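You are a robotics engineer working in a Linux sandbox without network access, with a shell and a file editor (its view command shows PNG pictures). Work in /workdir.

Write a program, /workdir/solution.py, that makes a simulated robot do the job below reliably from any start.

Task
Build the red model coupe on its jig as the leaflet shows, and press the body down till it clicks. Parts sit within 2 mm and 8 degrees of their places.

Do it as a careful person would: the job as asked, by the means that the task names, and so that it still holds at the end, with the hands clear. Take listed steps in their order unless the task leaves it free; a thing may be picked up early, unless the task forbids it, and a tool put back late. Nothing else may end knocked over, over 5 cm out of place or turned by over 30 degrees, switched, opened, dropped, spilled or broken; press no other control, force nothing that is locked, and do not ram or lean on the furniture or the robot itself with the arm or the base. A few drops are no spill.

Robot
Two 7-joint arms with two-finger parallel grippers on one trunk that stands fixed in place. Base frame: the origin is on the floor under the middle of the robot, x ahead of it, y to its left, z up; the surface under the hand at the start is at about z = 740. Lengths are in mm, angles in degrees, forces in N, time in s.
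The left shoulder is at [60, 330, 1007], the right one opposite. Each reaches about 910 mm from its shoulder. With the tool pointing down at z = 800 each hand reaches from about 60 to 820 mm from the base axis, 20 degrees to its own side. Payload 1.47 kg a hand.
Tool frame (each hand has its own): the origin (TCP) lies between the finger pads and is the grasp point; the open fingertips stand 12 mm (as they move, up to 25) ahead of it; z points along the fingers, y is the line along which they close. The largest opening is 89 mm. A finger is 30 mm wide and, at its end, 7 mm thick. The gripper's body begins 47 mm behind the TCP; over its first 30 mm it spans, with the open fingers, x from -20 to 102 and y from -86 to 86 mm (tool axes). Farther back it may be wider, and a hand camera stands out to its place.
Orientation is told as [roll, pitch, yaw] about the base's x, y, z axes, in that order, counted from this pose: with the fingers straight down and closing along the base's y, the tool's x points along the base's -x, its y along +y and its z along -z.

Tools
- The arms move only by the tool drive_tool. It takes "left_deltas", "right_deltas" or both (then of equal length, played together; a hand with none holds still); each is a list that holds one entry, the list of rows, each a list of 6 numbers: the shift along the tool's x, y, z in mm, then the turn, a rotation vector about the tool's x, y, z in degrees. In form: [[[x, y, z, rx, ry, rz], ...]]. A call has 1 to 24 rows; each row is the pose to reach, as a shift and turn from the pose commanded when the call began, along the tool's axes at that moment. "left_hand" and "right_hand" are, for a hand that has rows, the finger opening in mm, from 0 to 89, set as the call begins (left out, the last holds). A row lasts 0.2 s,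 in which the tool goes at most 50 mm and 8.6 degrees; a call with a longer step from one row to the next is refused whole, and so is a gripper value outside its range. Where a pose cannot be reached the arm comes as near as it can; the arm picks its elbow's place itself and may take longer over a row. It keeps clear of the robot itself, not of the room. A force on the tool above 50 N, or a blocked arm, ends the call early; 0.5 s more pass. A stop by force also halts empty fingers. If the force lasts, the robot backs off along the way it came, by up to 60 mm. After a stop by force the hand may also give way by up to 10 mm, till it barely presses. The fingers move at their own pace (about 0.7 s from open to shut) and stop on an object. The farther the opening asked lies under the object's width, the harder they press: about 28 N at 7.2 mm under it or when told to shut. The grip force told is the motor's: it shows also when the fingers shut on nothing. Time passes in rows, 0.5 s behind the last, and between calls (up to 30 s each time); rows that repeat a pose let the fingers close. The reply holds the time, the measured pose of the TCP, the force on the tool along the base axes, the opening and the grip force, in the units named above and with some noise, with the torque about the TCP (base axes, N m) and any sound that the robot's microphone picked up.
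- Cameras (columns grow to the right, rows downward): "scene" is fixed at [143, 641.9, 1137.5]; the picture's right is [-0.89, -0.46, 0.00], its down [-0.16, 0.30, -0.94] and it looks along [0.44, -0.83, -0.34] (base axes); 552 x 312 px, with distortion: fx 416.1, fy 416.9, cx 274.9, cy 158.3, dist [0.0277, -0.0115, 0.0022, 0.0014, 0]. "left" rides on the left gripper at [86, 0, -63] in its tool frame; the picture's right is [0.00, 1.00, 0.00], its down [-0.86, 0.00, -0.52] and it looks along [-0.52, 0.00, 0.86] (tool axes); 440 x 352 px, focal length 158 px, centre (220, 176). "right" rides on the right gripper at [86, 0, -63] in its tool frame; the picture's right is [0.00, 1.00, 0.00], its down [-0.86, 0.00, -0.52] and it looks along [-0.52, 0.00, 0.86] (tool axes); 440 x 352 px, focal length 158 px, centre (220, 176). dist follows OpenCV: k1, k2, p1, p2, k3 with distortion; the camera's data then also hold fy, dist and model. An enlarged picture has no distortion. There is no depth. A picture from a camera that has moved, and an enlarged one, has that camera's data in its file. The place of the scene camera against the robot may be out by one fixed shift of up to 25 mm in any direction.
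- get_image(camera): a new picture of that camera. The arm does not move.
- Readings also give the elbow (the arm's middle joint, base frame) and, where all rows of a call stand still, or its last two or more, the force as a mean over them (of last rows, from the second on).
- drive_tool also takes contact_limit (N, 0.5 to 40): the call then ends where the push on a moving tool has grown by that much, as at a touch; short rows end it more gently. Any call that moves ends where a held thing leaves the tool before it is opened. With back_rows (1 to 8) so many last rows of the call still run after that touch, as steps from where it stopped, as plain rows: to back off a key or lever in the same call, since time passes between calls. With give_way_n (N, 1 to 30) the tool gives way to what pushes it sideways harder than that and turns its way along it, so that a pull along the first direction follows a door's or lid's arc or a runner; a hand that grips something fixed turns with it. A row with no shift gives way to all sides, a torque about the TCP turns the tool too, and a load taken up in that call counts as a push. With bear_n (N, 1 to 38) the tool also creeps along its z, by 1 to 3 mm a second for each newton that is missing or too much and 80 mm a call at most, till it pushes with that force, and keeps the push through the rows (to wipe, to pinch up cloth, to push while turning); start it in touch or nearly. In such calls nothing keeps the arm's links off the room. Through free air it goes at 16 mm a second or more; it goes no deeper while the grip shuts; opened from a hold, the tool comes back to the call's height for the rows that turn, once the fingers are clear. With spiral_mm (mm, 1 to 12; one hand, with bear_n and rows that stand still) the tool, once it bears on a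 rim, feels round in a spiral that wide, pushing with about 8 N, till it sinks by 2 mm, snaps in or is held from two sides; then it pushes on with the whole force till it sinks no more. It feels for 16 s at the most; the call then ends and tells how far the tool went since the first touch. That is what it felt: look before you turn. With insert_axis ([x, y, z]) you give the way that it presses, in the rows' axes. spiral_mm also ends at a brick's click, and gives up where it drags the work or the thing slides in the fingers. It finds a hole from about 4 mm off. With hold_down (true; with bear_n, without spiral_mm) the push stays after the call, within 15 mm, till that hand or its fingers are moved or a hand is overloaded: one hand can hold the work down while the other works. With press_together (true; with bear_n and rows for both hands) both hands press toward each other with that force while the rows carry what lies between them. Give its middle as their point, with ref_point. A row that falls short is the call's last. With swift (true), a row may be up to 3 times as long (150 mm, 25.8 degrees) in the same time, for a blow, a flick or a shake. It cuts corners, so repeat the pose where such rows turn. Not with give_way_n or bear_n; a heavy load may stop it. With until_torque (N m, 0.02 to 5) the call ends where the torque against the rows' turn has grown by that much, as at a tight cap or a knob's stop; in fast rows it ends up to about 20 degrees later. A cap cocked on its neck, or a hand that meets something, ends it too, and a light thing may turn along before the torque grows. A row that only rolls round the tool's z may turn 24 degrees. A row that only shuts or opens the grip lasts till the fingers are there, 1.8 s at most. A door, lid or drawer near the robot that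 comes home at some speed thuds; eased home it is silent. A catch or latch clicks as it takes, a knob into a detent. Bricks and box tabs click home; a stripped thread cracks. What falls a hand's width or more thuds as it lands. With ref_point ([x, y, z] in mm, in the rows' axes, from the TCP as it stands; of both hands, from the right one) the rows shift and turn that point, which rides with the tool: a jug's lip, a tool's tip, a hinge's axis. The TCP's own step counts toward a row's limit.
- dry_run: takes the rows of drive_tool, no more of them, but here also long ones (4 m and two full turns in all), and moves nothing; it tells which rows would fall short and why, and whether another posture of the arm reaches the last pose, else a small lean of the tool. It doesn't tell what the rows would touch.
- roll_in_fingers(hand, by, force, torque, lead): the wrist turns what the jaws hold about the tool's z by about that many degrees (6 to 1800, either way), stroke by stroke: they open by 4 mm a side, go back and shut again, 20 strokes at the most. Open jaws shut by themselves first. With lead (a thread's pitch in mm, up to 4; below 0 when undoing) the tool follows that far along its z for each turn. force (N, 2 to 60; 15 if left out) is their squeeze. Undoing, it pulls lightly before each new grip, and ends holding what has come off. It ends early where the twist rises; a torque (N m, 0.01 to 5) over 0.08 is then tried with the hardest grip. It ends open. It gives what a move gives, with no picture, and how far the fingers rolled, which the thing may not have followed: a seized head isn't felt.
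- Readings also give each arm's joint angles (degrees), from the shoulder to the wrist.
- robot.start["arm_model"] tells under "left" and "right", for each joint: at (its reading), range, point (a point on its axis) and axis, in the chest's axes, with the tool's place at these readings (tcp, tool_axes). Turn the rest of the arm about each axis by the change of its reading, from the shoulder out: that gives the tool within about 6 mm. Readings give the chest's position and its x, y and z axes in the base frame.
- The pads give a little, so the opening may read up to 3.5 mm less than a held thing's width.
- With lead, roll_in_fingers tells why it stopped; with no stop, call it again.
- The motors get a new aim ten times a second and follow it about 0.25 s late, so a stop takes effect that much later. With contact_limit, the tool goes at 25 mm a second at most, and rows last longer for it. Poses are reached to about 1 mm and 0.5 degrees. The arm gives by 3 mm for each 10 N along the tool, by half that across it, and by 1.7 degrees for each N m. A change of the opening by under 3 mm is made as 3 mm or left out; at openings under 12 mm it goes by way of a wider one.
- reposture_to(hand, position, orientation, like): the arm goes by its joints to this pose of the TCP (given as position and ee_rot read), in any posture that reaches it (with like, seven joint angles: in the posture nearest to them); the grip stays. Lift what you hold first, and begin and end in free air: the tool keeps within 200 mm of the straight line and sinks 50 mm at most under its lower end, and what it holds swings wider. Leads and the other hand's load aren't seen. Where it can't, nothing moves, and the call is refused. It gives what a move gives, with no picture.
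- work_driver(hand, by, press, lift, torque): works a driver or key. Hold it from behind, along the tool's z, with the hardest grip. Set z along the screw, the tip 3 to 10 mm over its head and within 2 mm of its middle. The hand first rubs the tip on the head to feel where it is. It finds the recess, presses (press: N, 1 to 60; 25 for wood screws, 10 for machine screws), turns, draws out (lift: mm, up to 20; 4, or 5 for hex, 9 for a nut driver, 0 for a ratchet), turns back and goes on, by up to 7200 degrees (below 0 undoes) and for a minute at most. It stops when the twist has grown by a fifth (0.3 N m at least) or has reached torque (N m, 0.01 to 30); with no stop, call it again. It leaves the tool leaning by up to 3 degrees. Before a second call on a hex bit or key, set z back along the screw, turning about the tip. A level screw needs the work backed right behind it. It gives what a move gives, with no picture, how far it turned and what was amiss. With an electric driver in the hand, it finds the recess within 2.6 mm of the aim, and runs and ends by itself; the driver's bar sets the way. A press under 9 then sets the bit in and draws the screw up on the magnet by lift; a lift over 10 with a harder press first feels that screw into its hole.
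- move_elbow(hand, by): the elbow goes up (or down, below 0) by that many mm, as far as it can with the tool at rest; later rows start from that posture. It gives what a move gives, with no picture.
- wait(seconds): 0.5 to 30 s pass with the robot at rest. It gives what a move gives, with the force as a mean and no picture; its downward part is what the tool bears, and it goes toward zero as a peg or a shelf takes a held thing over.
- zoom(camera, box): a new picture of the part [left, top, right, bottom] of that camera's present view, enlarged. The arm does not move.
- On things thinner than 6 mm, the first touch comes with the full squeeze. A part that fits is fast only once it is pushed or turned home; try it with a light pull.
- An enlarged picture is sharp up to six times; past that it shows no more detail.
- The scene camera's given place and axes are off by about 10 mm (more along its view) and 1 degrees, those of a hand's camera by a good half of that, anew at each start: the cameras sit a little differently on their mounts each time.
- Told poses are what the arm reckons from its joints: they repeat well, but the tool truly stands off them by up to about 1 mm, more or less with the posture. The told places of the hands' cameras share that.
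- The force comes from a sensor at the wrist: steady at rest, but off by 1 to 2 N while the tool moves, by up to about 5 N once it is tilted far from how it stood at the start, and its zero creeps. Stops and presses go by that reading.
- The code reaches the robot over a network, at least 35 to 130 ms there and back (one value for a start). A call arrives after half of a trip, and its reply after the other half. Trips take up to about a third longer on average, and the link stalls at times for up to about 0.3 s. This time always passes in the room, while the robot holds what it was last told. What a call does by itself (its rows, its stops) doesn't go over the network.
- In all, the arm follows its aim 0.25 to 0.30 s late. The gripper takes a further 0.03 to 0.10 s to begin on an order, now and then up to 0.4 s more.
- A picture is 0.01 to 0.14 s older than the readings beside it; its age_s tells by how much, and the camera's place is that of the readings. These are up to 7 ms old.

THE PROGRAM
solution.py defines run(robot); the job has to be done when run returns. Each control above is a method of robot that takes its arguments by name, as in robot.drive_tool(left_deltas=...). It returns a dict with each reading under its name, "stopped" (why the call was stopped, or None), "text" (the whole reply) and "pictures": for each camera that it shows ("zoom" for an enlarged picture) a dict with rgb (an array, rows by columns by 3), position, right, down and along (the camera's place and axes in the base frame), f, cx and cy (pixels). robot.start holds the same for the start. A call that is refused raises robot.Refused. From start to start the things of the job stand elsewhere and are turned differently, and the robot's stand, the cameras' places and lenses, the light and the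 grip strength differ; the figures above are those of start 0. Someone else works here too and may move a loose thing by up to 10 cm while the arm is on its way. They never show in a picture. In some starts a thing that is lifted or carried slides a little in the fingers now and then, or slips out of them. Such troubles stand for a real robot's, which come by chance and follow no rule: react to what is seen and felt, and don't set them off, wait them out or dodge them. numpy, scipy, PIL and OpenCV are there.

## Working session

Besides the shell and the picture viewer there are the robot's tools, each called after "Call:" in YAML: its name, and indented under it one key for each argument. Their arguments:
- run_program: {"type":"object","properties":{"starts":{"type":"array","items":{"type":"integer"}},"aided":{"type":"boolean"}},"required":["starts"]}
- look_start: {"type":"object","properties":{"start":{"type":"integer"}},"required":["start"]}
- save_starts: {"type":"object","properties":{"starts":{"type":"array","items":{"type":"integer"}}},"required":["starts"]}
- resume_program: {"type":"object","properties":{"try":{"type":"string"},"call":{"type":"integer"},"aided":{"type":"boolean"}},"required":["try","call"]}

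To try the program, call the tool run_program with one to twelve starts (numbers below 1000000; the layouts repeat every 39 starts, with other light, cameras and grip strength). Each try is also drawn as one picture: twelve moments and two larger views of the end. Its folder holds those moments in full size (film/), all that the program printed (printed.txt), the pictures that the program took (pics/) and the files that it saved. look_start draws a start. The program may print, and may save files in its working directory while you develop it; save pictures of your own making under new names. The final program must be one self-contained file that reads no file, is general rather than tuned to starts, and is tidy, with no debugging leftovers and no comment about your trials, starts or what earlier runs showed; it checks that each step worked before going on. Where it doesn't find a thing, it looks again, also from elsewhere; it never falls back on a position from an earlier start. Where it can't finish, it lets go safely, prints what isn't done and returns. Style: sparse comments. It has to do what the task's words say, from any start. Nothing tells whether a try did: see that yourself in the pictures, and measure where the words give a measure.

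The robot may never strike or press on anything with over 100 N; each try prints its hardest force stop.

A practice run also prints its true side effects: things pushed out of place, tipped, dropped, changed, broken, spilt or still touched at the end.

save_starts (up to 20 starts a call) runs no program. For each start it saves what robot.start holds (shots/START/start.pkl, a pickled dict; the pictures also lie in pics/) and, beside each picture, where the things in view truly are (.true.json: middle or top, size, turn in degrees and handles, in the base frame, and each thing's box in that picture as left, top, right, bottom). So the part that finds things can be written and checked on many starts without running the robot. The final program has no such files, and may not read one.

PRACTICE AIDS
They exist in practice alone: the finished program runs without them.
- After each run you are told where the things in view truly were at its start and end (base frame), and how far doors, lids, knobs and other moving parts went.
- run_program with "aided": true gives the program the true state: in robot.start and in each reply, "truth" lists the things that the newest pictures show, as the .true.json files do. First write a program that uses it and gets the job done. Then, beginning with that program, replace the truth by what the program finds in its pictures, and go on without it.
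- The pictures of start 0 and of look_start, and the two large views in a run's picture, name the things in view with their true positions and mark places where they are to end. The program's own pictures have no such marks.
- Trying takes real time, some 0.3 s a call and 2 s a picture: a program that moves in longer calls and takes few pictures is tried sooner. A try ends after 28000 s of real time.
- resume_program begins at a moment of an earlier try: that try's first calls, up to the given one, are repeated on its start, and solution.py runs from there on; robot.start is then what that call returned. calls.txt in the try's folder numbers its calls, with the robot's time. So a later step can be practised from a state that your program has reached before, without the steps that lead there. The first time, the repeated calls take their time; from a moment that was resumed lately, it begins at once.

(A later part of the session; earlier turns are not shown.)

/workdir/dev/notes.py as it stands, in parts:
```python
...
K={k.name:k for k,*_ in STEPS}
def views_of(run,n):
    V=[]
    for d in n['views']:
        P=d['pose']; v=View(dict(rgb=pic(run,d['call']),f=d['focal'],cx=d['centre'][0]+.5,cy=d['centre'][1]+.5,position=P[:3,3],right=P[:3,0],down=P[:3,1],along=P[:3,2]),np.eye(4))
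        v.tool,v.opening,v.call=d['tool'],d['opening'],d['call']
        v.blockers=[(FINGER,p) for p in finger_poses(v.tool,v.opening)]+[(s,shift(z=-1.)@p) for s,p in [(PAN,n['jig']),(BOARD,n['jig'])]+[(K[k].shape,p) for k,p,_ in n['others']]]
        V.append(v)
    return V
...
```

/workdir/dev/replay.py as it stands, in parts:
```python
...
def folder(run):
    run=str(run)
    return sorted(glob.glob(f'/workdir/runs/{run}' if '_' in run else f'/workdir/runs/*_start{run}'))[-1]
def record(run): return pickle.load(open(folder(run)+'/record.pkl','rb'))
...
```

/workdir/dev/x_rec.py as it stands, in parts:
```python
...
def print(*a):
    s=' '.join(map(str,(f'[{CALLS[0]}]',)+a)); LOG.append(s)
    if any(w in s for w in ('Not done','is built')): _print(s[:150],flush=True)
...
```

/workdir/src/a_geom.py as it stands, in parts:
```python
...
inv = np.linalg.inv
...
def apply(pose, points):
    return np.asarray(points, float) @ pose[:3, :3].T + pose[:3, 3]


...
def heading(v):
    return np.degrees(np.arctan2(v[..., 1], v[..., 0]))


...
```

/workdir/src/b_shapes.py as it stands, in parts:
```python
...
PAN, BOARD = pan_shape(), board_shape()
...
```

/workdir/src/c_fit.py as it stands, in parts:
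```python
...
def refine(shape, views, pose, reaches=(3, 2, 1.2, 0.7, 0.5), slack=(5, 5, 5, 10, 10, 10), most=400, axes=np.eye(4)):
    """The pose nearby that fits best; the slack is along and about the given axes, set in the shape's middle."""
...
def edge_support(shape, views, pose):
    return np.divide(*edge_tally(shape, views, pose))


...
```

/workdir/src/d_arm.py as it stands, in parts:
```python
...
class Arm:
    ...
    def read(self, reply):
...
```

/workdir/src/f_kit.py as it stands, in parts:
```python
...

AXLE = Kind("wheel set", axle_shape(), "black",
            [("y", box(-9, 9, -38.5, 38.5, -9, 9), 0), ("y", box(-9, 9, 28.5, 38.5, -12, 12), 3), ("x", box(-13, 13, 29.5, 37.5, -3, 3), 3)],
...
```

```bash
cd /workdir && cat runs/016_start0/log.txt
```

```text
[0] start r 0.0 [ 409.5 -217.2 1098.3] [0. 0. 0. 0. 0. 0.] [  79  -34  -44  115  -22   90 -140] [  72. -465. 1272.] []
[0] start l 0.0 [ 443.9  131.1 1030.5] [ 0. -0.  0. -0. -0.  0.] [  50  -10  -21  116   -4   73 -150] [  74.  342. 1304.] []
[1] rep l 3.7 [ 360.   430.1 1000. ] [-0.  -0.3 -0.1  0.2 -0.1 -0.1] [-18 -32   0 140   0  71   0] [ -44.  297. 1284.] []
[2] still l 5.2 [ 360.2  430.1 1000.1] [ 0.2 -0.3 -0.2  0.2 -0.1  0. ] [-18 -32   0 140   0  71   0] [ -43.  297. 1284.] []
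[3] rep r 8.7 [ 360.3 -431.1  999.6] [-0.3 -0.1  0.3  0.1  0.   0.1] [-18 -32  -1 140   0  71   0] [ -44. -297. 1284.] []
[4] still r 10.2 [ 360.3 -431.   999.8] [-0.3 -0.2  0.1  0.  -0.   0. ] [-18 -32  -1 140   0  71   0] [ -44. -297. 1284.] []
[5] go r 15.2 [449.8   0.3 899.8] [ 0.1 -0.1  0.1  0.1 -0.1  0.2] [ 18  13  24 113  -6  55 -45] [ 161. -275. 1282.] []
[6] go r 20.1 [600.5   0.3 900.1] [ 0.3 -0.2 -0.1  0.1 -0.1 -0.1] [28 36  5 78 -3 66 43] [ 247. -226. 1214.] []
[7] go r 23.7 [ 400.7 -250.5  899.2] [ 0.6 -0.3  0.6  0.2  0.1  0.1] [ 18 -18  -4 147  -2  51  75] [  21. -347. 1302.] []
[9] go r 30.4 [ 600.6 -399.2  899. ] [0.7 0.4 0.8 0.1 0.2 0.1] [  6  18 -14 106   6  57 -91] [ 201. -329. 1269.] []
[10] go r 34.9 [399.1  19.8 899.8] [-0.2 -0.8  0.2 -0.   0.1  0. ] [ 36   8  11 119  -2  53 -43] [ 128. -269. 1290.] []
[11] go r 37.9 [ 366.6 -199.9  899.8] [-0.  -0.4  0.2 -0.1  0.3  0. ] [ 27 -22  -4 150  -2  51 -46] [   7. -360. 1298.] []
[12] go r 42.8 [579.3  -0.2 899.6] [-0.4  0.5  0.4  0.   0.1 -0.1] [33 32 -1 85  0 64 62] [ 226. -222. 1229.] []
[13] elbow r 43.7 [579.3  -0.2 899.6] [-0.4  0.5  0.4 -0.1  0.1 -0.1] [33 32 -1 85  0 64 62] [ 226. -222. 1229.] ['right hand out of reach, approached as far as the arm can: row 1']
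[14] still r 45.1 [579.3  -0.2 899.6] [-0.4  0.5  0.4  0.   0.1 -0.1] [33 32 -1 85  0 64 62] [ 226. -222. 1229.] []
[15] park r 49.8 [ 331.1 -440.4  980. ] [ 1.   0.   0.  -0.1 -0.2  0.1] [  8 -40 -25 146 -16  72  14] [ -89. -374. 1261.] []
[16] go r 54.8 [449.1  -0.1 899.8] [-0.1 -0.8  0.2 -0.2  0.2 -0.2] [ 48  12  -8 114   2  54 -51] [ 139. -253. 1283.] []
[17] elbow r 55.8 [449.1  -0.1 899.9] [-0.1 -0.8  0.1 -0.2  0.2 -0.2] [ 48  12  -8 114   2  54 -51] [ 139. -253. 1283.] ['right hand out of reach, approached as far as the arm can: row 1']
[18] still r 57.2 [449.1  -0.2 899.9] [-0.2 -0.8  0.1 -0.2  0.2 -0.2] [ 48  12  -8 114   2  54 -51] [ 139. -253. 1283.] []
[19] go r 59.9 [599.5  -0.3 900.2] [-0.3 -0.5 -0.2 -0.1  0.1 -0.2] [ 40  36 -11  79   7  66 -63] [ 230. -202. 1215.] []
[20] elbow r 60.8 [599.5  -0.3 900.2] [-0.3 -0.5 -0.2 -0.1  0.1 -0.2] [ 40  36 -11  79   7  66 -63] [ 230. -202. 1215.] ['right hand out of reach, approached as far as the arm can: row 1']
[21] still r 62.2 [599.5  -0.3 900.2] [-0.3 -0.5 -0.2 -0.1  0.1 -0.2] [ 40  36 -11  79   7  66 -63] [ 230. -202. 1215.] []
[22] go r 65.9 [ 499.9 -329.7  900.2] [ 0.1 -0.2 -0.2  0.1 -0.  -0.2] [ 26  -1 -26 130   0  51 -50] [ 108. -332. 1301.] []
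[23] elbow r 66.8 [ 499.9 -329.7  900.2] [ 0.1 -0.2 -0.2  0.1 -0.  -0.2] [ 26  -1 -26 130   0  51 -50] [ 108. -332. 1301.] ['right hand out of reach, approached as far as the arm can: row 1']
[24] still r 68.3 [ 499.9 -329.7  900.2] [ 0.1 -0.2 -0.2  0.1 -0.  -0.3] [ 26  -1 -26 130   0  51 -50] [ 108. -332. 1301.] []
[25] go r 71.9 [599.5  -0.1 950.1] [-0.1 -0.5 -0.1 -0.1 -0.1 -0.1] [ 40  34 -12  73   7  73 -62] [ 226. -206. 1221.] []
[26] rep r 74.2 [ 360.2 -431.5  999.7] [-0.2  0.3  0.2  0.1  0.1  0.1] [-18 -32   0 141   0  71   0] [ -44. -297. 1284.] []
[27] still r 75.6 [ 360.4 -431.3  999.7] [-0.1  0.   0.2  0.1 -0.  -0.1] [-18 -32   0 140   0  71   0] [ -44. -297. 1284.] []
[28] go l 80.7 [ 449.8 -100.1  899.9] [ 0.1  0.1  0.  -0.   0.1 -0. ] [ 24  27  29  95 -14  61 -33] [ 210.  236. 1246.] []
[29] elbow l 81.9 [450.2 -99.8 900.2] [-0.2 -0.3 -0.3 -0.   0.1 -0.1] [ 37  25  12  96  -6  60 -38] [ 188.  218. 1251.] ['left hand out of reach, approached as far as the arm can: row 1']
[30] still l 83.3 [450.  -99.9 899.9] [-0.1 -0.1  0.  -0.   0.1 -0.1] [ 37  25  12  96  -6  60 -38] [ 189.  218. 1251.] []
[31] go l 87.6 [600.  -99.9 900.3] [ 0.  -0.1 -0.2  0.1 -0.  -0. ] [40 52 -3 51  2 78 28] [ 264.  163. 1146.] []
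[32] elbow l 88.5 [600.  -99.9 900.2] [ 0.  -0.1 -0.1  0.1 -0.  -0. ] [40 52 -3 51  2 78 28] [ 264.  163. 1146.] ['left hand out of reach, approached as far as the arm can: row 1']
[33] still l 90.0 [600.  -99.9 900.3] [ 0.  -0.1 -0.2  0.1 -0.  -0. ] [40 52 -3 51  2 78 28] [ 264.  163. 1146.] []
[34] go l 94.0 [400.1 250.1 899.8] [ 0.  -0.1  0.1  0.1  0.1  0.1] [ 24 -19 -11 147  -4  51 -43] [  23.  358. 1301.] []
[35] elbow l 95.0 [400.1 250.  899.8] [ 0.1 -0.1  0.1  0.1  0.1  0.1] [ 24 -19 -11 147  -4  51 -43] [  23.  358. 1301.] ['left hand out of reach, approached as far as the arm can: row 1']
[36] still l 96.4 [400.1 250.  899.8] [ 0.1 -0.1  0.1  0.1  0.1  0.1] [ 24 -19 -11 147  -4  51 -43] [  23.  358. 1301.] []
[38] go l 103.1 [599.7 300.3 899.8] [ 0.2 -0.2  0.1  0.1  0.   0.1] [ 16  18 -14 106   5  57  80] [ 195.  304. 1271.] []
[39] elbow l 104.0 [599.7 300.3 899.8] [ 0.2 -0.2  0.1  0.1  0.   0.1] [ 16  18 -14 106   5  57  80] [ 196.  304. 1271.] ['left hand out of reach, approached as far as the arm can: row 1']
[40] still l 105.5 [599.7 300.3 899.8] [ 0.2 -0.2  0.1  0.1  0.   0.1] [ 16  18 -14 106   5  57  80] [ 196.  304. 1271.] []
[42] go l 113.2 [399.8  20.1 900.3] [-0.1  0.1 -0.3  0.   0.2 -0. ] [ 30   3  13 125  -1  52 -47] [ 111.  288. 1297.] []
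[43] elbow l 114.1 [399.8  20.1 900.3] [-0.1  0.1 -0.3  0.   0.2 -0.1] [ 30   3  13 125  -1  52 -47] [ 111.  288. 1297.] ['left hand out of reach, approached as far as the arm can: row 1']
[44] still l 115.5 [399.8  20.1 900.3] [-0.1  0.1 -0.3  0.   0.2 -0. ] [ 30   3  13 125  -1  52 -47] [ 111.  288. 1297.] []
[45] go l 119.2 [580.2   0.3 899.9] [ 0.1 -0.3  0.1  0.2 -0.  -0. ] [32 32  0 85  0 64  2] [ 227.  224. 1229.] []
[46] elbow l 120.1 [580.1   0.3 899.9] [-0.  -0.3  0.1  0.2  0.   0.1] [32 32  0 85  0 64  2] [ 227.  224. 1229.] ['left hand out of reach, approached as far as the arm can: row 1']
[47] still l 121.6 [580.1   0.3 899.9] [-0.  -0.3  0.1  0.2  0.   0.1] [32 32  0 85  0 64  2] [ 227.  224. 1229.] []
[48] rep l 123.8 [ 359.7  429.9 1000. ] [ 0.  -0.4 -0.1  0.2  0.1 -0.1] [-32 -32  11 140   6  72  54] [ -31.  262. 1282.] []
[49] still l 125.2 [ 359.8  429.8 1000. ] [-0.1 -0.3 -0.1  0.2  0.1  0. ] [-32 -32  11 140   6  72  54] [ -31.  262. 1282.] []
[49] cpu 0
```

```bash
cd /workdir && grep -n -A16 "def tub_shape\|def seat_shape\|def dashboard_shape" src/b_shapes.py | cut -c1-200; sed -n '/===== seat/,/===== dash/p' runs/015_start6/log.txt | grep -v said | cut -c1-110; C=4 S=1 python3 dev/notes.py 015_start6 hand seat,dashboard 400-548
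```

```text
76:def tub_shape():
77-    wall = [(-33.95, 0), (-33.95, 19.85), (33.95, 9.85), (33.95, 0)]
78-    solids = [box(-33.95, 33.95, -32.25, 32.25, 0, 1.6), box(-33.95, -32.2, -32.25, 32.25, 0, 19.8),
79-              box(18.15, 33.95, -32.25, 32.25, 0, 9.75), box(-30, 19, -3.2, 3.2, 0.5, 6.25), peg(26.5, 13, 9.75), peg(26.5, -22, 9.75)]
80-    solids += [across(wall, 30.6 * side, 32.25 * side) for side in SIDES]
81-    return Shape([(solid, "red") for solid in solids])
82-
83-
84:def seat_shape():
85-    head = across([(-15.4, 21.6), (-12.6, 22), (-17.7, 29.4), (-15, 30)], -6.35, 6.35) + across([(-18.1, 31.1), (-15.4, 31.7)], -4.6, 4.6)
86-    back = across([(-10.75, 3.2), (-4.5, 3.2), (-15.5, 19.7), (-10.7, 20.4)], -9.05, 9.05) + across([(-15.9, 21.3), (-12.5, 22.1)], -7, 7)
87-    solids = [box(-11.7, 11.7, -9.65, 9.65, 0, 3.4), box(-9, 11.2, -8.65, 8.65, 3, 5.75), back, head]
88-    return Shape([(solid, "tan") for solid in solids], step=0.8)
89-
90-
91:def dashboard_shape():
92-    cowl = across([(-6.3, 8.7), (1.5, 8.7)], 7.7, 23.6) + across([(-6.6, 12.25), (-1, 12.25)], 8.75, 22.8)
93-    wheel = apply(shift(-9, 15, 6.8) @ turn(y=17), lathe("x", (0, 0, 0), [(-0.3, 6.45), (0.3, 6.45)]))
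94-    return Shape([(box(-6.05, 6.05, -29, 29, 0, 8.9), "red"), (cowl, "red"), (wheel, "any")], step=1.0)
95-
96-
97-def wing_shape():
98-    solids = [across([(-7.9, 10.7), (-7.9, 9.2), (7.3, 8.25), (7.3, 7.45), (0, 9.8)], -33.2, 33.2)]
99-    for side in SIDES:
100-        solids += [box(-8.8, 7.8, 33.1 * side, 34.08 * side, 4.1, 12.7), box(-5.73, 5.73, 11.65 * side, 20.3 * side, 0, 8.2)]
101-    return Shape([(solid, "black") for solid in solids], step=1.0)
102-
103-
104-def body_shape():
105-    # x; half width at the sill; half width and height at the waist and at the shoulder; height of the deck
106-    stations = [(-92.4, 32.2, 35.3, 15, 32.2, 26.1, 27.8), (-79.1, 34.9, 40.2, 16.8, 37.3, 29.3, 30),
107-                (-44, 39.5, 41.2, 16.5, 38.4, 30.1, 33), (-19.9, 38.5, 40.2, 15, 37.1, 29, 29),
[387] ===== seat
[398] examine seat [176 176 176 -28 -39] 0.56 [463.8 125.  755.4] 0
[398]   pick left cost 1.3 own 1.4 direct -0.0 w13 lean 0 roll 0
[400] pre [-0.1  0.1  0. ] 0.54
[403] grip 13.7 12.7 [-0.3  0.4 -0.1] [-0.1  0.1  0.1]
[408] sight [-0.3 -1.1  0. ] 242 0.66
[409] hand [-0.   0.1  0. ] [ 0.  -0.2 -0.9] 0.55
[413] hand [-0.  -0.1 -0.8] [-0.2 -1.4  0.7] 0.51
[413] miss 0.0 [-0.1  0.8  3.8 -0.1 -1.5 -0.6] [-0.7  0.8  0.4]
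[416] sight [0.2 0.  0. ] 232 0.63
[417] hand [-0.   0.1  0.7] [ 0.1  1.  -0.3] 0.53
[421] hand [-0.  -0.2 -0.4] [-0.2 -0.5  0.9] 0.54
[421] miss 0.0 [-0.2  1.   3.5 -0.2 -0.6 -0.8] [-0.9  0.6  0.3]
[424] sight [ 0.2 -0.1  0. ] 241 0.65
[425] hand [-0.   0.2  0.2] [ 0.2  0.1 -1.2] 0.54
[429] hand [-0.   0.5 -0. ] [-0.3  0.4 -1.3] 0.57
[429] miss 0.0 [0.2 1.6 3.6 0.3 0.1 1.7] [-1.   0.6  0.6]
[432] sight [0.  0.1 0. ] 251 0.67
[433] hand [-0.  -0.1  0. ] [-0.4 -0.4  0.7] 0.55
[437] hand [-0.  -0.1 -0. ] [-0.4  0.2  0.8] 0.57
[437] miss 0.0 [-0.5  1.1  0.8  0.3  0.2 -0.5] [-0.5  0.3  0.5]
[446] check seat [-0.1  0.1  0.   0.5 -0.1 -0.5] 0.59 base [0.1 0.4 0.2]
[446] ===== seat
[458] examine seat [153 153 152 -15 -31] 0.57 [ 457.8 -280.6  755.6] 1
[458]   pick right cost 1.1 own 1.4 direct 0.0 w13 lean 1 roll 0
[462] pre [ 0.4  0.2 -0. ] 0.6
[465] grip 13.7 12.7 [-0.1  0.6  0.5] [ 0.2 -0.2 -0.4]
[470] sight [ 1.3 -0.5  0. ] 245 0.66
[471] hand [-0.   0.  -0.4] [ 0.7 -0.6 -1. ] 0.57
[474] hand [-0.   0.1  0.1] [ 0.4 -0.   0.2] 0.6
[474] miss 0.0 [-0.3  0.1  4.2 -0.3 -0.2 -0.2] [ 0.  -0.4  0. ]
[476] sight [-0.1 -0.   0. ] 238 0.65
[477] hand [ 0.   0.1 -0.1] [-0.   0.  -0.1] 0.56
[481] hand [-0.  -0.1  0.1] [ 0.1 -0.   0.2] 0.61
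[481] miss 0.0 [ 0.2  0.9  4.5  0.1  0.1 -0.2] [-0.1 -0.5  0.2]
[483] sight [0.1 0.3 0. ] 248 0.68
[484] hand [-0.  -0.  -0.1] [-0.   0.   0.1] 0.56
[488] hand [-0.   0.2  0.1] [-0.5  0.  -0.4] 0.6
[488] miss 0.0 [-0.5  1.4  4.5  0.6  0.1  0.6] [ 0.2 -0.3  0.5]
[491] sight [-0.2 -0.3  0. ] 240 0.66
[492] hand [ 0.  -0.  -0.1] [ 0.1  0.  -0. ] 0.56
[495] hand [-0.  -0.1  0.1] [ 0.3 -0.   0.3] 0.58
[495] miss 0.0 [-1.1  0.1  3.6 -0.3 -0.1 -0.1] [-0.3 -0.4  0. ]
[497] sight [0.2 0.3 0. ] 239 0.66
[498] hand [ 0.   0.2 -0.1] [-0.4 -0.  -0.3] 0.56
[501] hand [-0.   0.3 -0.2] [-0.6 -0.7 -0.6] 0.55
[501] miss 0.0 [ 0.9  0.7  4.3  0.8 -0.9  0.7] [-0.2 -0.2  0.2]
[503] sight [-0.1 -0.   0. ] 246 0.68
[504] hand [-1.1 -0.   1.3] [-0.2  0.7 -0.2] 0.59
[508] hand [-0.  -0.1  0. ] [-0.  -0.2  0.2] 0.6
[508] miss 0.0 [-0.1  1.6  3.4  0.3  0.  -0. ] [0.2 0.  0.2]
[510] sight [-0.2  0.3  0. ] 247 0.68
[511] hand [-0.   0.1  0. ] [-0.   0.2 -0.3] 0.59
[514] hand [-0.   0.  -0.1] [-0.6 -0.5  0.5] 0.58
[514] miss 0.0 [-0.7 -0.3  0.2  0.9 -0.3 -0.2] [ 0.  -0.4  2.3]
[522] check seat [-0.9 -1.   1.1  0.7 -0.5 -0.7] 0.61 base [-0.2 -0.1  0.1]
[522] ===== dashboard
24
```

View /workdir/dev/v.png

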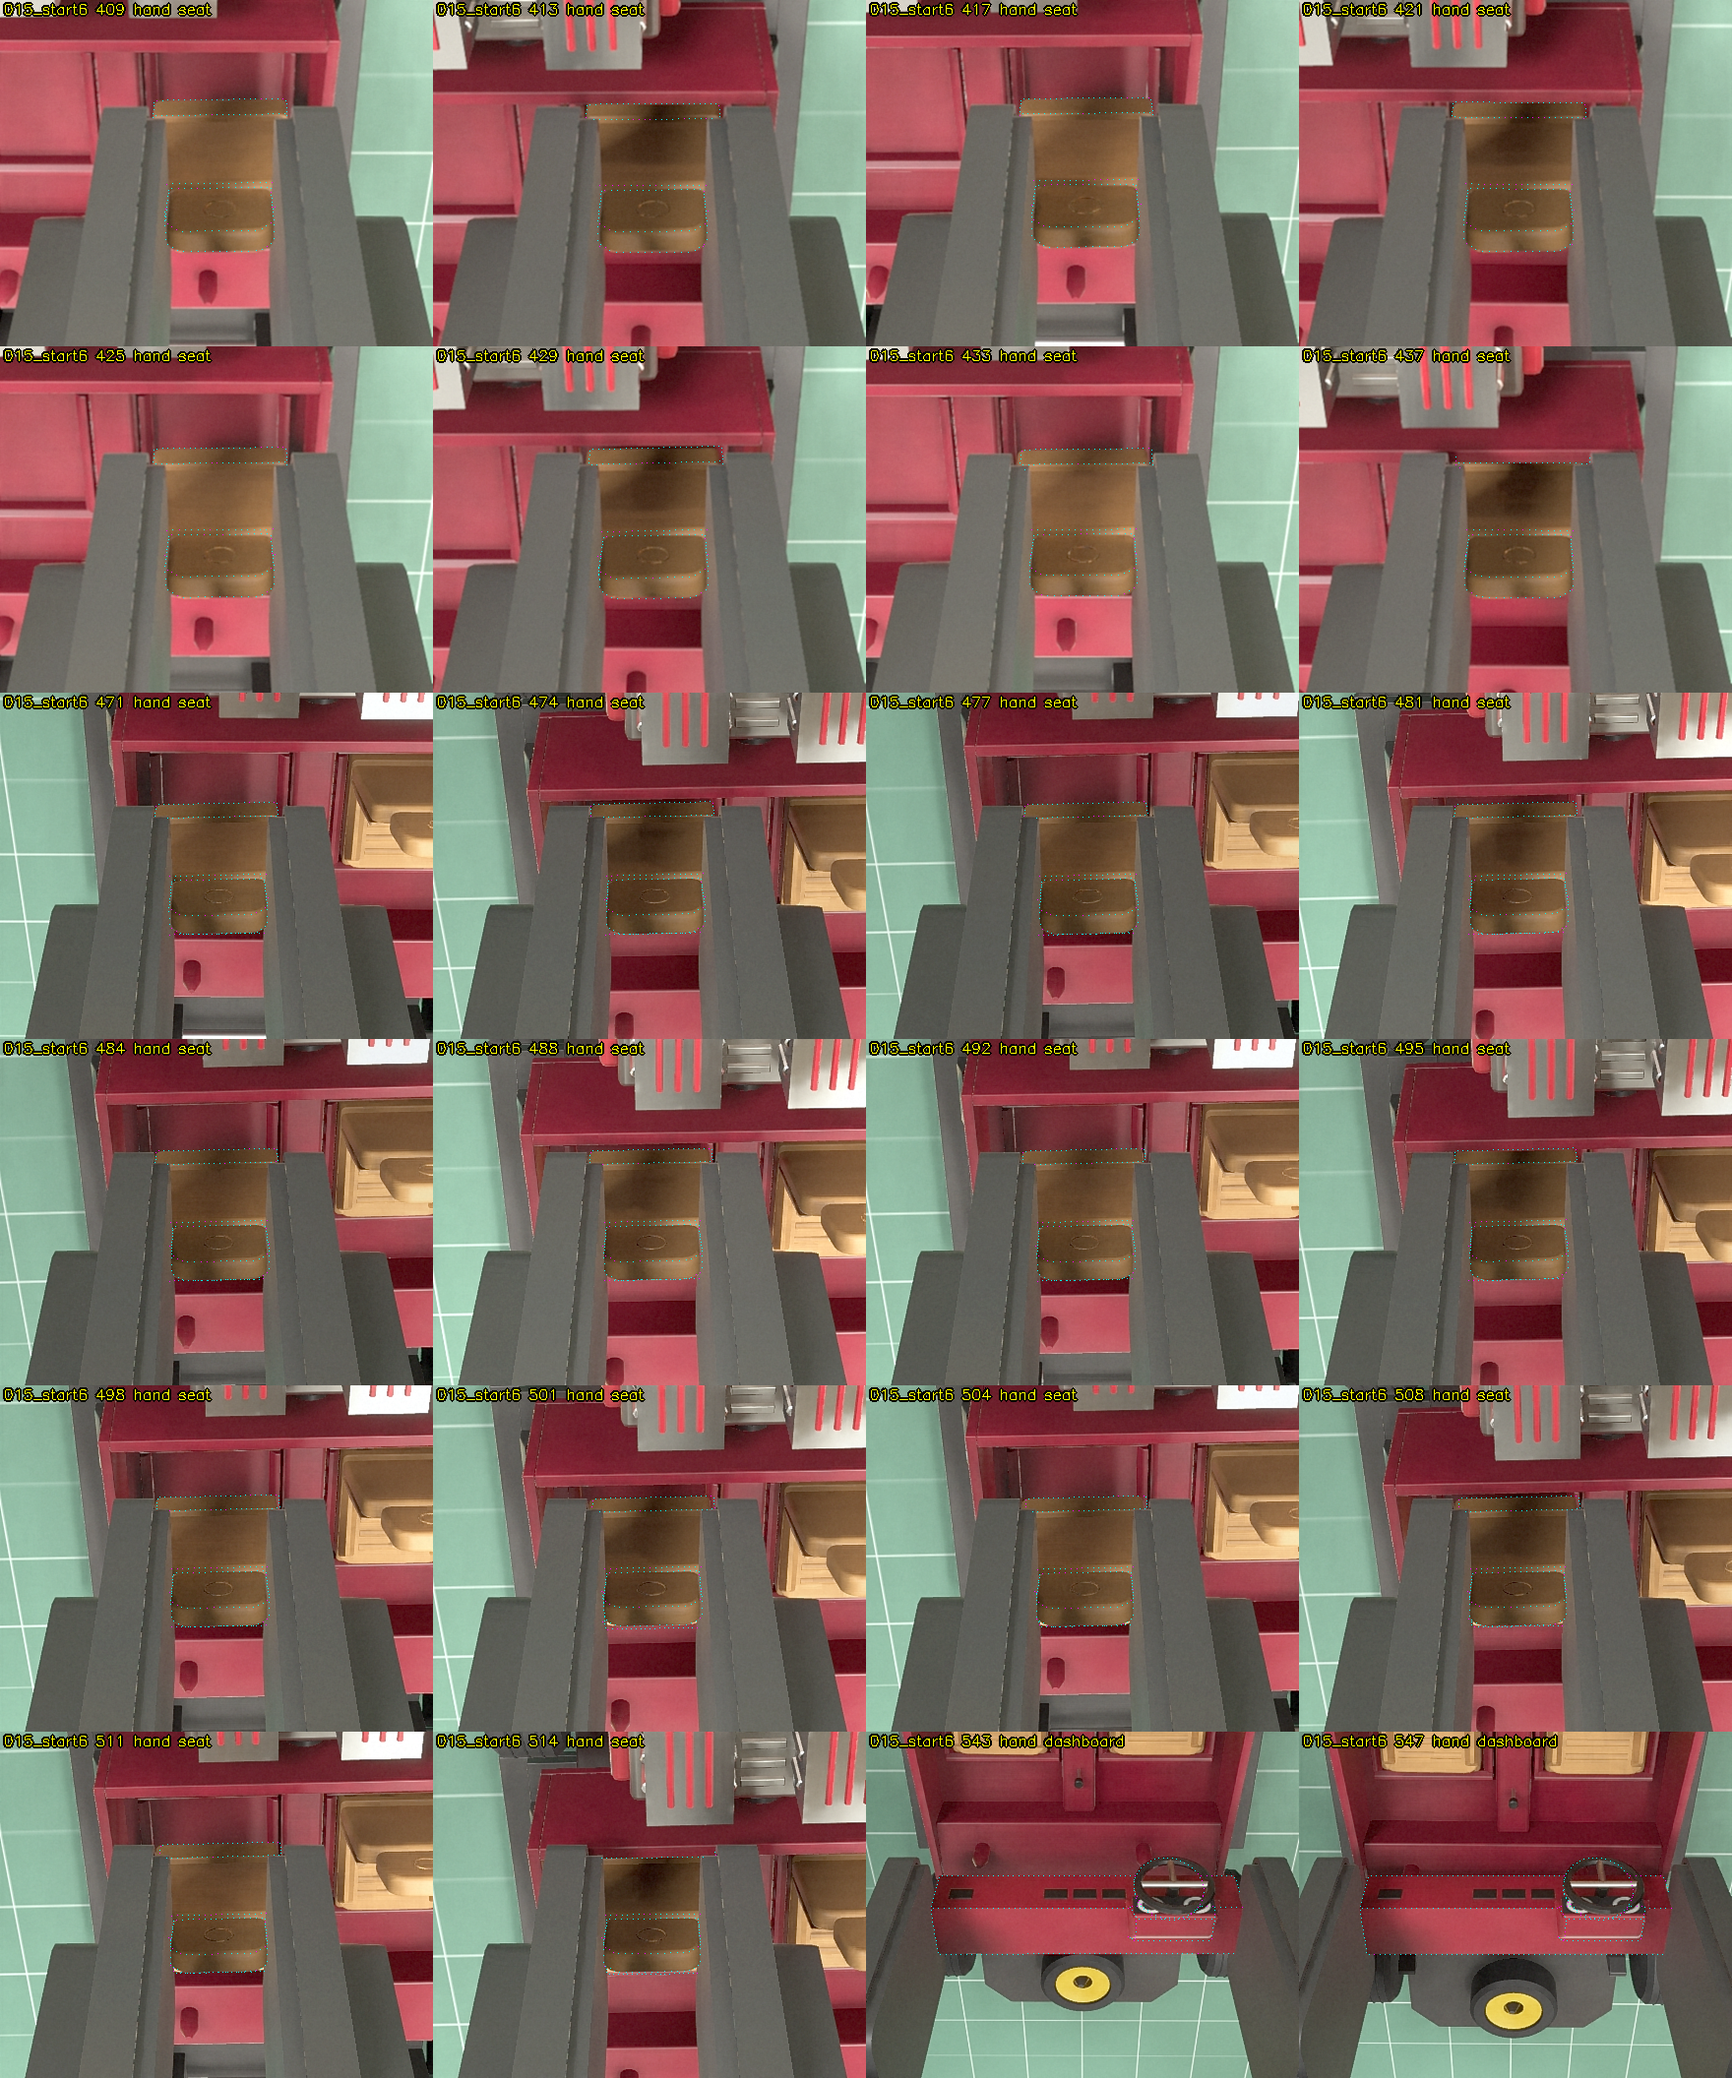

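```bash
cd /workdir && cat dev/notes.py && cat > dev/t20.py <<'E'
from notes import *
import re
for run in sys.argv[1].split(','):
    N=record(run)['notes']; log=open(folder(run)+'/log.txt').read()
    miss={int(m[1]):(np.array(m[2].split(),float),np.array(m[3].split(),float)) for m in re.finditer(r'\[(\d+)\] miss \S+ \[(.*?)\] \[(.*?)\]',log)}
    for n in N:
        if n['what']!='sight' or n['kind'] in('body',): continue
        shape=KINDS[n['base']].shape if n['base'] else PAN
        v=views_of(run,n)
        fit=refine(shape,v,n['seen'],(1,.6,.4,.3),(2,2,2,.01,.01,.1),600)
        c=min((k for k in miss if k>n['call']),default=None)
        if c is None: continue
        d=(inv(n['seen'])@fit)[:3,3]; cam=apply(inv(n['seen']),v[0].eye)-apply(inv(n['seen']),n['pose'][:3,3])
        print(run[-2:],n['call'],n['kind'][:5],'cam',round(heading(cam)),'d',d.round(1),'miss',miss[c][0][:3],'->',(miss[c][0][:3]-d).round(1),'F',miss[c][1][2],edge_support(shape,v,n['seen']).round(2),edge_support(shape,v,fit).round(2))
E
cd dev && python3 t20.py 015_start0,015_start6,015_start8
```

```text
"""notes.py RUN [what[,what]] [kind] [from-to]: overlays of noted fits"""
from replay import *
from i_bench import *
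K={k.name:k for k,*_ in STEPS}
def views_of(run,n):
    V=[]
    for d in n['views']:
        P=d['pose']; v=View(dict(rgb=pic(run,d['call']),f=d['focal'],cx=d['centre'][0]+.5,cy=d['centre'][1]+.5,position=P[:3,3],right=P[:3,0],down=P[:3,1],along=P[:3,2]),np.eye(4))
        v.tool,v.opening,v.call=d['tool'],d['opening'],d['call']
        v.blockers=[(FINGER,p) for p in finger_poses(v.tool,v.opening)]+[(s,shift(z=-1.)@p) for s,p in [(PAN,n['jig']),(BOARD,n['jig'])]+[(K[k].shape,p) for k,p,_ in n['others']]]
        V.append(v)
    return V
def select(run,what='',kind='',span='0-99999'):
    a,b=map(int,span.split('-'))
    return [n for n in record(run)['notes'] if (what in('','-') or n['what'] in what.split(',')) and (kind in('','-') or any(n['kind'].startswith(k) for k in kind.split(','))) and a<=n['call']<=b]
if __name__=='__main__':
    import os
    ims=[]
    for run in sys.argv[1].split(','):
      for n in select(run,*sys.argv[2:]):
        for v in views_of(run,n)[:int(os.environ.get('NV',9))]:
            im=overlay(v,[] if os.environ.get('RAW') else [(K[n['kind']].shape,n['pose'])]+([(K[n['base']].shape if n.get('base') else PAN,n['seen'])] if 'seen' in n else []),text=f"{run} {v.call} {n['what']} {n['kind']}",s=float(os.environ.get('S',440/v.size[0])))
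            ims.append(im)
    print(len(ims)); sheet(ims[:24],int(os.environ.get('C',4)))
t0 98 wheel cam 0 d [-0. -0. -0.] miss [0.7 0.1 0.3] -> [0.7 0.1 0.3] F 1.7 0.63 0.64
t0 133 wheel cam 0 d [0.2 0.  0.3] miss [-0.   0.3  0.5] -> [-0.2  0.3  0.2] F 2.4 0.53 0.56
t0 164 engin cam 90 d [0.1 0.6 0.4] miss [ 0.4  0.7 -0.1] -> [ 0.3  0.1 -0.5] F 0.6 0.36 0.47Traceback (most recent call last):
  File "/workdir/dev/t20.py", line 8, in <module>
    shape=KINDS[n['base']].shape if n['base'] else PAN
          ^^^^^
NameError: name 'KINDS' is not defined
```

```bash
cd /workdir && cat > dev/t20.py <<'E'
from notes import *
import re
for run in sys.argv[1].split(','):
    N=record(run)['notes']; log=open(folder(run)+'/log.txt').read()
    miss={int(m[1]):(np.array(m[2].split(),float),np.array(m[3].split(),float)) for m in re.finditer(r'\[(\d+)\] miss \S+ \[(.*?)\] \[(.*?)\]',log)}
    for n in N:
        if n['what']!='sight' or n['kind'] in('body','wheel set'): continue
        shape=K[n['base']].shape if n['base'] else PAN
        v=views_of(run,n); v[0].blockers=[b for b in v[0].blockers if b[0] is not shape]+[(K[n['kind']].shape,n['pose'])]
        fit=refine(shape,v,n['seen'],(1,.6,.4,.3),(2,2,2,.01,.01,.1),600)
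        c=min((k for k in miss if k>n['call']),default=None)
        if c is None: continue
        d=(inv(n['seen'])@fit)[:3,3]; cam=apply(inv(n['seen']),v[0].eye)-apply(inv(n['seen']),n['pose'][:3,3])
        print(run[-2:],n['call'],n['kind'][:5],'cam',round(heading(cam)),'d',d.round(1),'miss',miss[c][0][:3],'F',miss[c][1][2],edge_support(shape,v,n['seen']).round(2),edge_support(shape,v,fit).round(2))
E
cd dev && python3 t20.py 015_start0,015_start6,015_start8
```

```text
t0 164 engin cam 90 d [0.1 0.5 0.4] miss [ 0.4  0.7 -0.1] F 0.6 0.58 0.63
t0 198 plenu cam 90 d [0.1 0.5 0.7] miss [-0.1  0.7  0.5] F 2.4 0.67 0.66
t0 232 plenu cam 91 d [0.  0.1 0.3] miss [-0.3 -0.   1.3] F 3.4 0.59 0.59
t0 268 silen cam -180 d [ 0.   0.  -0.1] miss [0.  0.5 0.4] F 2.5 0.73 0.73
t0 302 spare cam -180 d [-0.1  0.1  0.4] miss [-0.3  0.3  1.1] F 3.6 0.62 0.65
t0 336 tub cam 0 d [0.  0.2 0.4] miss [-0.   0.7  0.3] F 2.5 0.51 0.51
t0 367 seat cam 1 d [0.1 0.1 0.4] miss [-2.9  0.6  3. ] F 0.6 0.73 0.74
t0 375 seat cam -1 d [0.2 0.2 0.6] miss [-0.3  0.2  5.3] F 0.8 0.68 0.75
t0 382 seat cam -1 d [0.2 0.2 0.4] miss [-0.1  0.1  5.1] F 0.7 0.69 0.74
t0 388 seat cam -2 d [0.1 0.  0.2] miss [2.3 0.4 4.6] F 0.5 0.74 0.75
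t0 396 seat cam -3 d [0.2 0.  0.3] miss [-3.   0.2  7.6] F 0.9 0.69 0.73
t0 403 seat cam -1 d [ 0.7 -0.2  0.7] miss [-0.7 -0.4  6. ] F 0.9 0.52 0.69
t0 411 seat cam 1 d [0.2 0.  0.3] miss [-0.4  0.6  6.5] F 0.6 0.68 0.71
t0 442 seat cam -180 d [0. 0. 0.] miss [-0.5 -0.1  0.6] F 2.0 0.72 0.72
t0 475 seat cam -180 d [ 0.  0. -0.] miss [-0.5  0.8  0.7] F 1.8 0.75 0.75
t0 507 dashb cam -180 d [-0.   0.   0.2] miss [-0.5  0.3  7.1] F 0.7 0.73 0.74
t0 513 dashb cam 178 d [-0.1 -0.   0.3] miss [-0.2  0.7  7.2] F 1.2 0.73 0.75
t0 520 dashb cam 178 d [-0.1  0.   0.3] miss [-0.3  0.2  7. ] F 1.3 0.72 0.74
t0 526 dashb cam 178 d [-0.   0.   0.1] miss [-1.4  0.4  3.8] F 0.1 0.73 0.74
t0 533 dashb cam 178 d [-0.1 -0.   0.3] miss [0.2 0.3 7.1] F 0.6 0.71 0.74
t0 540 dashb cam 178 d [-0.  -0.   0.1] miss [-0.1  1.6  7.1] F 1.1 0.73 0.75
t0 548 dashb cam 178 d [-0. -0. -0.] miss [-0.5 -0.2  7.2] F 1.2 0.74 0.74
t0 580 dashb cam -180 d [ 0.  -0.  -0.1] miss [-0.6  0.2 -0.1] F 0.3 0.74 0.75
t0 667 wing cam 90 d [-0.  -0.1 -0.2] miss [-0.1  0.8  0.2] F 2.5 0.55 0.54
t6 178 engin cam 89 d [0.2 0.3 0.7] miss [ 0.1 -0.2  0.8] F 1.6 0.59 0.63
t6 212 plenu cam 90 d [0.2 0.8 1.1] miss [0.5 1.  0.5] F 1.8 0.63 0.65
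t6 246 plenu cam 90 d [0.  0.1 0.2] miss [0.7 0.2 0.9] F 1.8 0.64 0.64
t6 304 silen cam 180 d [-0.7  0.   0.8] miss [0.5 0.5 1. ] F 2.7 0.49 0.49
t6 338 spare cam -180 d [-0.1 -0.   0.2] miss [0.2 0.9 0.4] F 1.7 0.7 0.69
t6 372 tub cam 0 d [-0.   0.  -0.2] miss [0.2 0.1 0.3] F 0.6 0.57 0.59
t6 408 seat cam 180 d [-0.2  0.1  0.3] miss [-0.1  0.8  3.8] F 0.4 0.67 0.69
t6 416 seat cam 179 d [-0.3  0.1  0.4] miss [-0.2  1.   3.5] F 0.3 0.65 0.69
t6 424 seat cam 179 d [-0.3  0.2  0.4] miss [0.2 1.6 3.6] F 0.6 0.65 0.69
t6 432 seat cam 180 d [-0.2  0.1  0.2] miss [-0.5  1.1  0.8] F 0.5 0.67 0.69
t6 470 seat cam -180 d [-0.9 -0.5  1. ] miss [-0.3  0.1  4.2] F 0.0 0.66 0.71
t6 476 seat cam 180 d [-0.9 -0.5  1.2] miss [0.2 0.9 4.5] F 0.2 0.65 0.71
t6 483 seat cam -180 d [-0.7 -0.4  0.9] miss [-0.5  1.4  4.5] F 0.5 0.68 0.73
t6 491 seat cam -179 d [-0.8 -0.5  1.2] miss [-1.1  0.1  3.6] F 0.0 0.66 0.73
t6 497 seat cam 180 d [-0.9 -0.5  1.2] miss [0.9 0.7 4.3] F 0.2 0.66 0.73
t6 503 seat cam -180 d [-0.8 -0.5  1.1] miss [-0.1  1.6  3.4] F 0.2 0.68 0.72
t6 510 seat cam 179 d [-0.7 -0.4  1. ] miss [-0.7 -0.3  0.2] F 2.3 0.68 0.73
t6 542 dashb cam -180 d [-0.4 -0.4  1.2] miss [-0.4  0.3  7.1] F 0.4 0.6 0.73
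t6 550 dashb cam -179 d [-0.2 -0.1  0.4] miss [-0.3  0.2  7.2] F 0.7 0.6 0.64
t6 558 dashb cam -179 d [-0.4 -0.4  1.2] miss [0.  0.6 7.3] F 0.4 0.59 0.68
t6 565 dashb cam -180 d [-0.1 -0.1  0.3] miss [-1.7  0.6  1.8] F 0.4 0.6 0.6
t6 572 dashb cam -179 d [-0.4 -0.4  1.2] miss [0.2 0.9 7.7] F 0.6 0.63 0.71
t6 579 dashb cam 179 d [-0.2 -0.2  0.6] miss [-0.3  1.9  7.7] F 0.1 0.6 0.64
t6 587 dashb cam 179 d [-0.3 -0.4  1.1] miss [-0.9  0.1  7.7] F 0.5 0.61 0.71
t8 184 engin cam 88 d [-0.   0.  -0.2] miss [-0.1 -0.2 -0.1] F 0.9 0.57 0.58
t8 215 plenu cam -91 d [-0.1 -0.5  0.8] miss [-0.5  1.2 -1. ] F 2.6 0.62 0.64
t8 250 plenu cam 88 d [0.  0.3 0.5] miss [-0.3 -1.3 -1.2] F 1.5 0.64 0.65
t8 285 silen cam 178 d [-0.   0.1  0. ] miss [-0.9  0.1  1.3] F 0.5 0.6 0.6
t8 321 spare cam -177 d [-0.   0.   0.1] miss [-0.6  0.4  1. ] F 0.0 0.68 0.68
t8 355 tub cam -178 d [ 0.1 -0.  -0.1] miss [-0.3  0.1  0.5] F -0.2 0.59 0.6
t8 391 seat cam -178 d [-0.1  0.1  0.2] miss [0.3 0.1 0.5] F 0.2 0.69 0.7
t8 425 seat cam -178 d [-0.1 -0.1  0.2] miss [0.  0.4 0.2] F 2.1 0.73 0.72
t8 458 dashb cam -177 d [-0.1 -0.   0.3] miss [-0.1  1.2  6.3] F 0.6 0.71 0.73
t8 465 dashb cam -178 d [-0.  -0.   0.2] miss [-0.5  0.4  0.2] F 2.0 0.74 0.74
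t8 576 wing cam 179 d [-0.1  0.1  0.2] miss [-0.2  0.6  0.5] F 2.1 0.49 0.51
```

```bash
cd /workdir && sed -n '/^\[364\]/,/^\[416\]/p' runs/015_start0/log.txt | grep -v said | cut -c1-100; C=4 python3 dev/notes.py 015_start0 hand seat 360-392
```

```text
[364] grip 13.7 12.7 [-0.1  0.3  0. ] [0.4 0.4 0.3]
[367] sight [ 0.2 -0.   0. ] 407 0.73
[368] hand [ 2.9  0.  -3. ] [-0.3 12.3 -1.1] 0.62
[371] hand [-2.2  0.   2.4] [ -0.5 -11.    1.4] 0.61
[371] miss 0.5 [-2.9  0.6  3.  -0.4 11.1 -1. ] [0.5 0.4 0.6]
[375] sight [-0.  -0.2  0. ] 361 0.68
[376] hand [ 2.8 -0.  -3.1] [ 0.  12.3 -1. ] 0.59
[380] hand [-0.1  0.   0.3] [ 0.5 -1.  -0.3] 0.58
[380] miss 0.6 [-0.3  0.2  5.3  0.3  1.2  0.2] [0.2 0.1 0.8]
[382] sight [ 0.1 -0.   0.1] 355 0.69
[383] hand [-0.  -0.1 -0. ] [-0.2  0.1 -0.5] 0.59
[386] hand [-0.1  0.1  0.1] [ 0.2 -0.7  0.4] 0.58
[386] miss 0.5 [-0.1  0.1  5.1  0.   0.8 -0.5] [0.3 0.2 0.7]
[388] sight [ 0.4 -0.   0. ] 377 0.74
[389] hand [-0.  -0.1 -0. ] [-0.1  0.1 -0.3] 0.58
[392] hand [ 1.7 -0.2  0.2] [-0.6 13.  -0.6] 0.59
[392] miss 0.5 [  2.3   0.4   4.6  -1.  -12.9   0.5] [0.4 0.5 0.5]
[396] sight [0.2 0.2 0.1] 351 0.69
[397] hand [0.  0.3 0.1] [0.4 7.1 1.4] 0.55
[400] hand [-3.1 -0.  -0.6] [ 0.5 -6.7  0.2] 0.56
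[400] miss 3.2 [-3.   0.2  7.6  0.2  6.7 -0.4] [0.3 0.  0.9]
[403] sight [0.1 1.6 0. ] 258 0.52
[404] hand [-0.   0.2  0. ] [ 0.4 -0.3  0.9] 0.57
[408] hand [ 0.   0.1 -0.1] [ 0.4 -1.4  0.5] 0.64
[408] miss 2.0 [-0.7 -0.4  6.  -0.   1.6 -0.4] [0.  0.6 0.9]
[411] sight [-0.2 -1.2  0.1] 335 0.68
[412] hand [-0.   0.   0.1] [ 0.4 -0.1  0.2] 0.65
[415] hand [ 0.  -0.1 -0.3] [ 0.1 -1.4 -0.4] 0.6
[415] miss 1.8 [-0.4  0.6  6.5  0.1  1.4  0.3] [-0.2  0.5  0.6]
[416] set down 5.6 [400.  -4. 739.] 22.0
8
```

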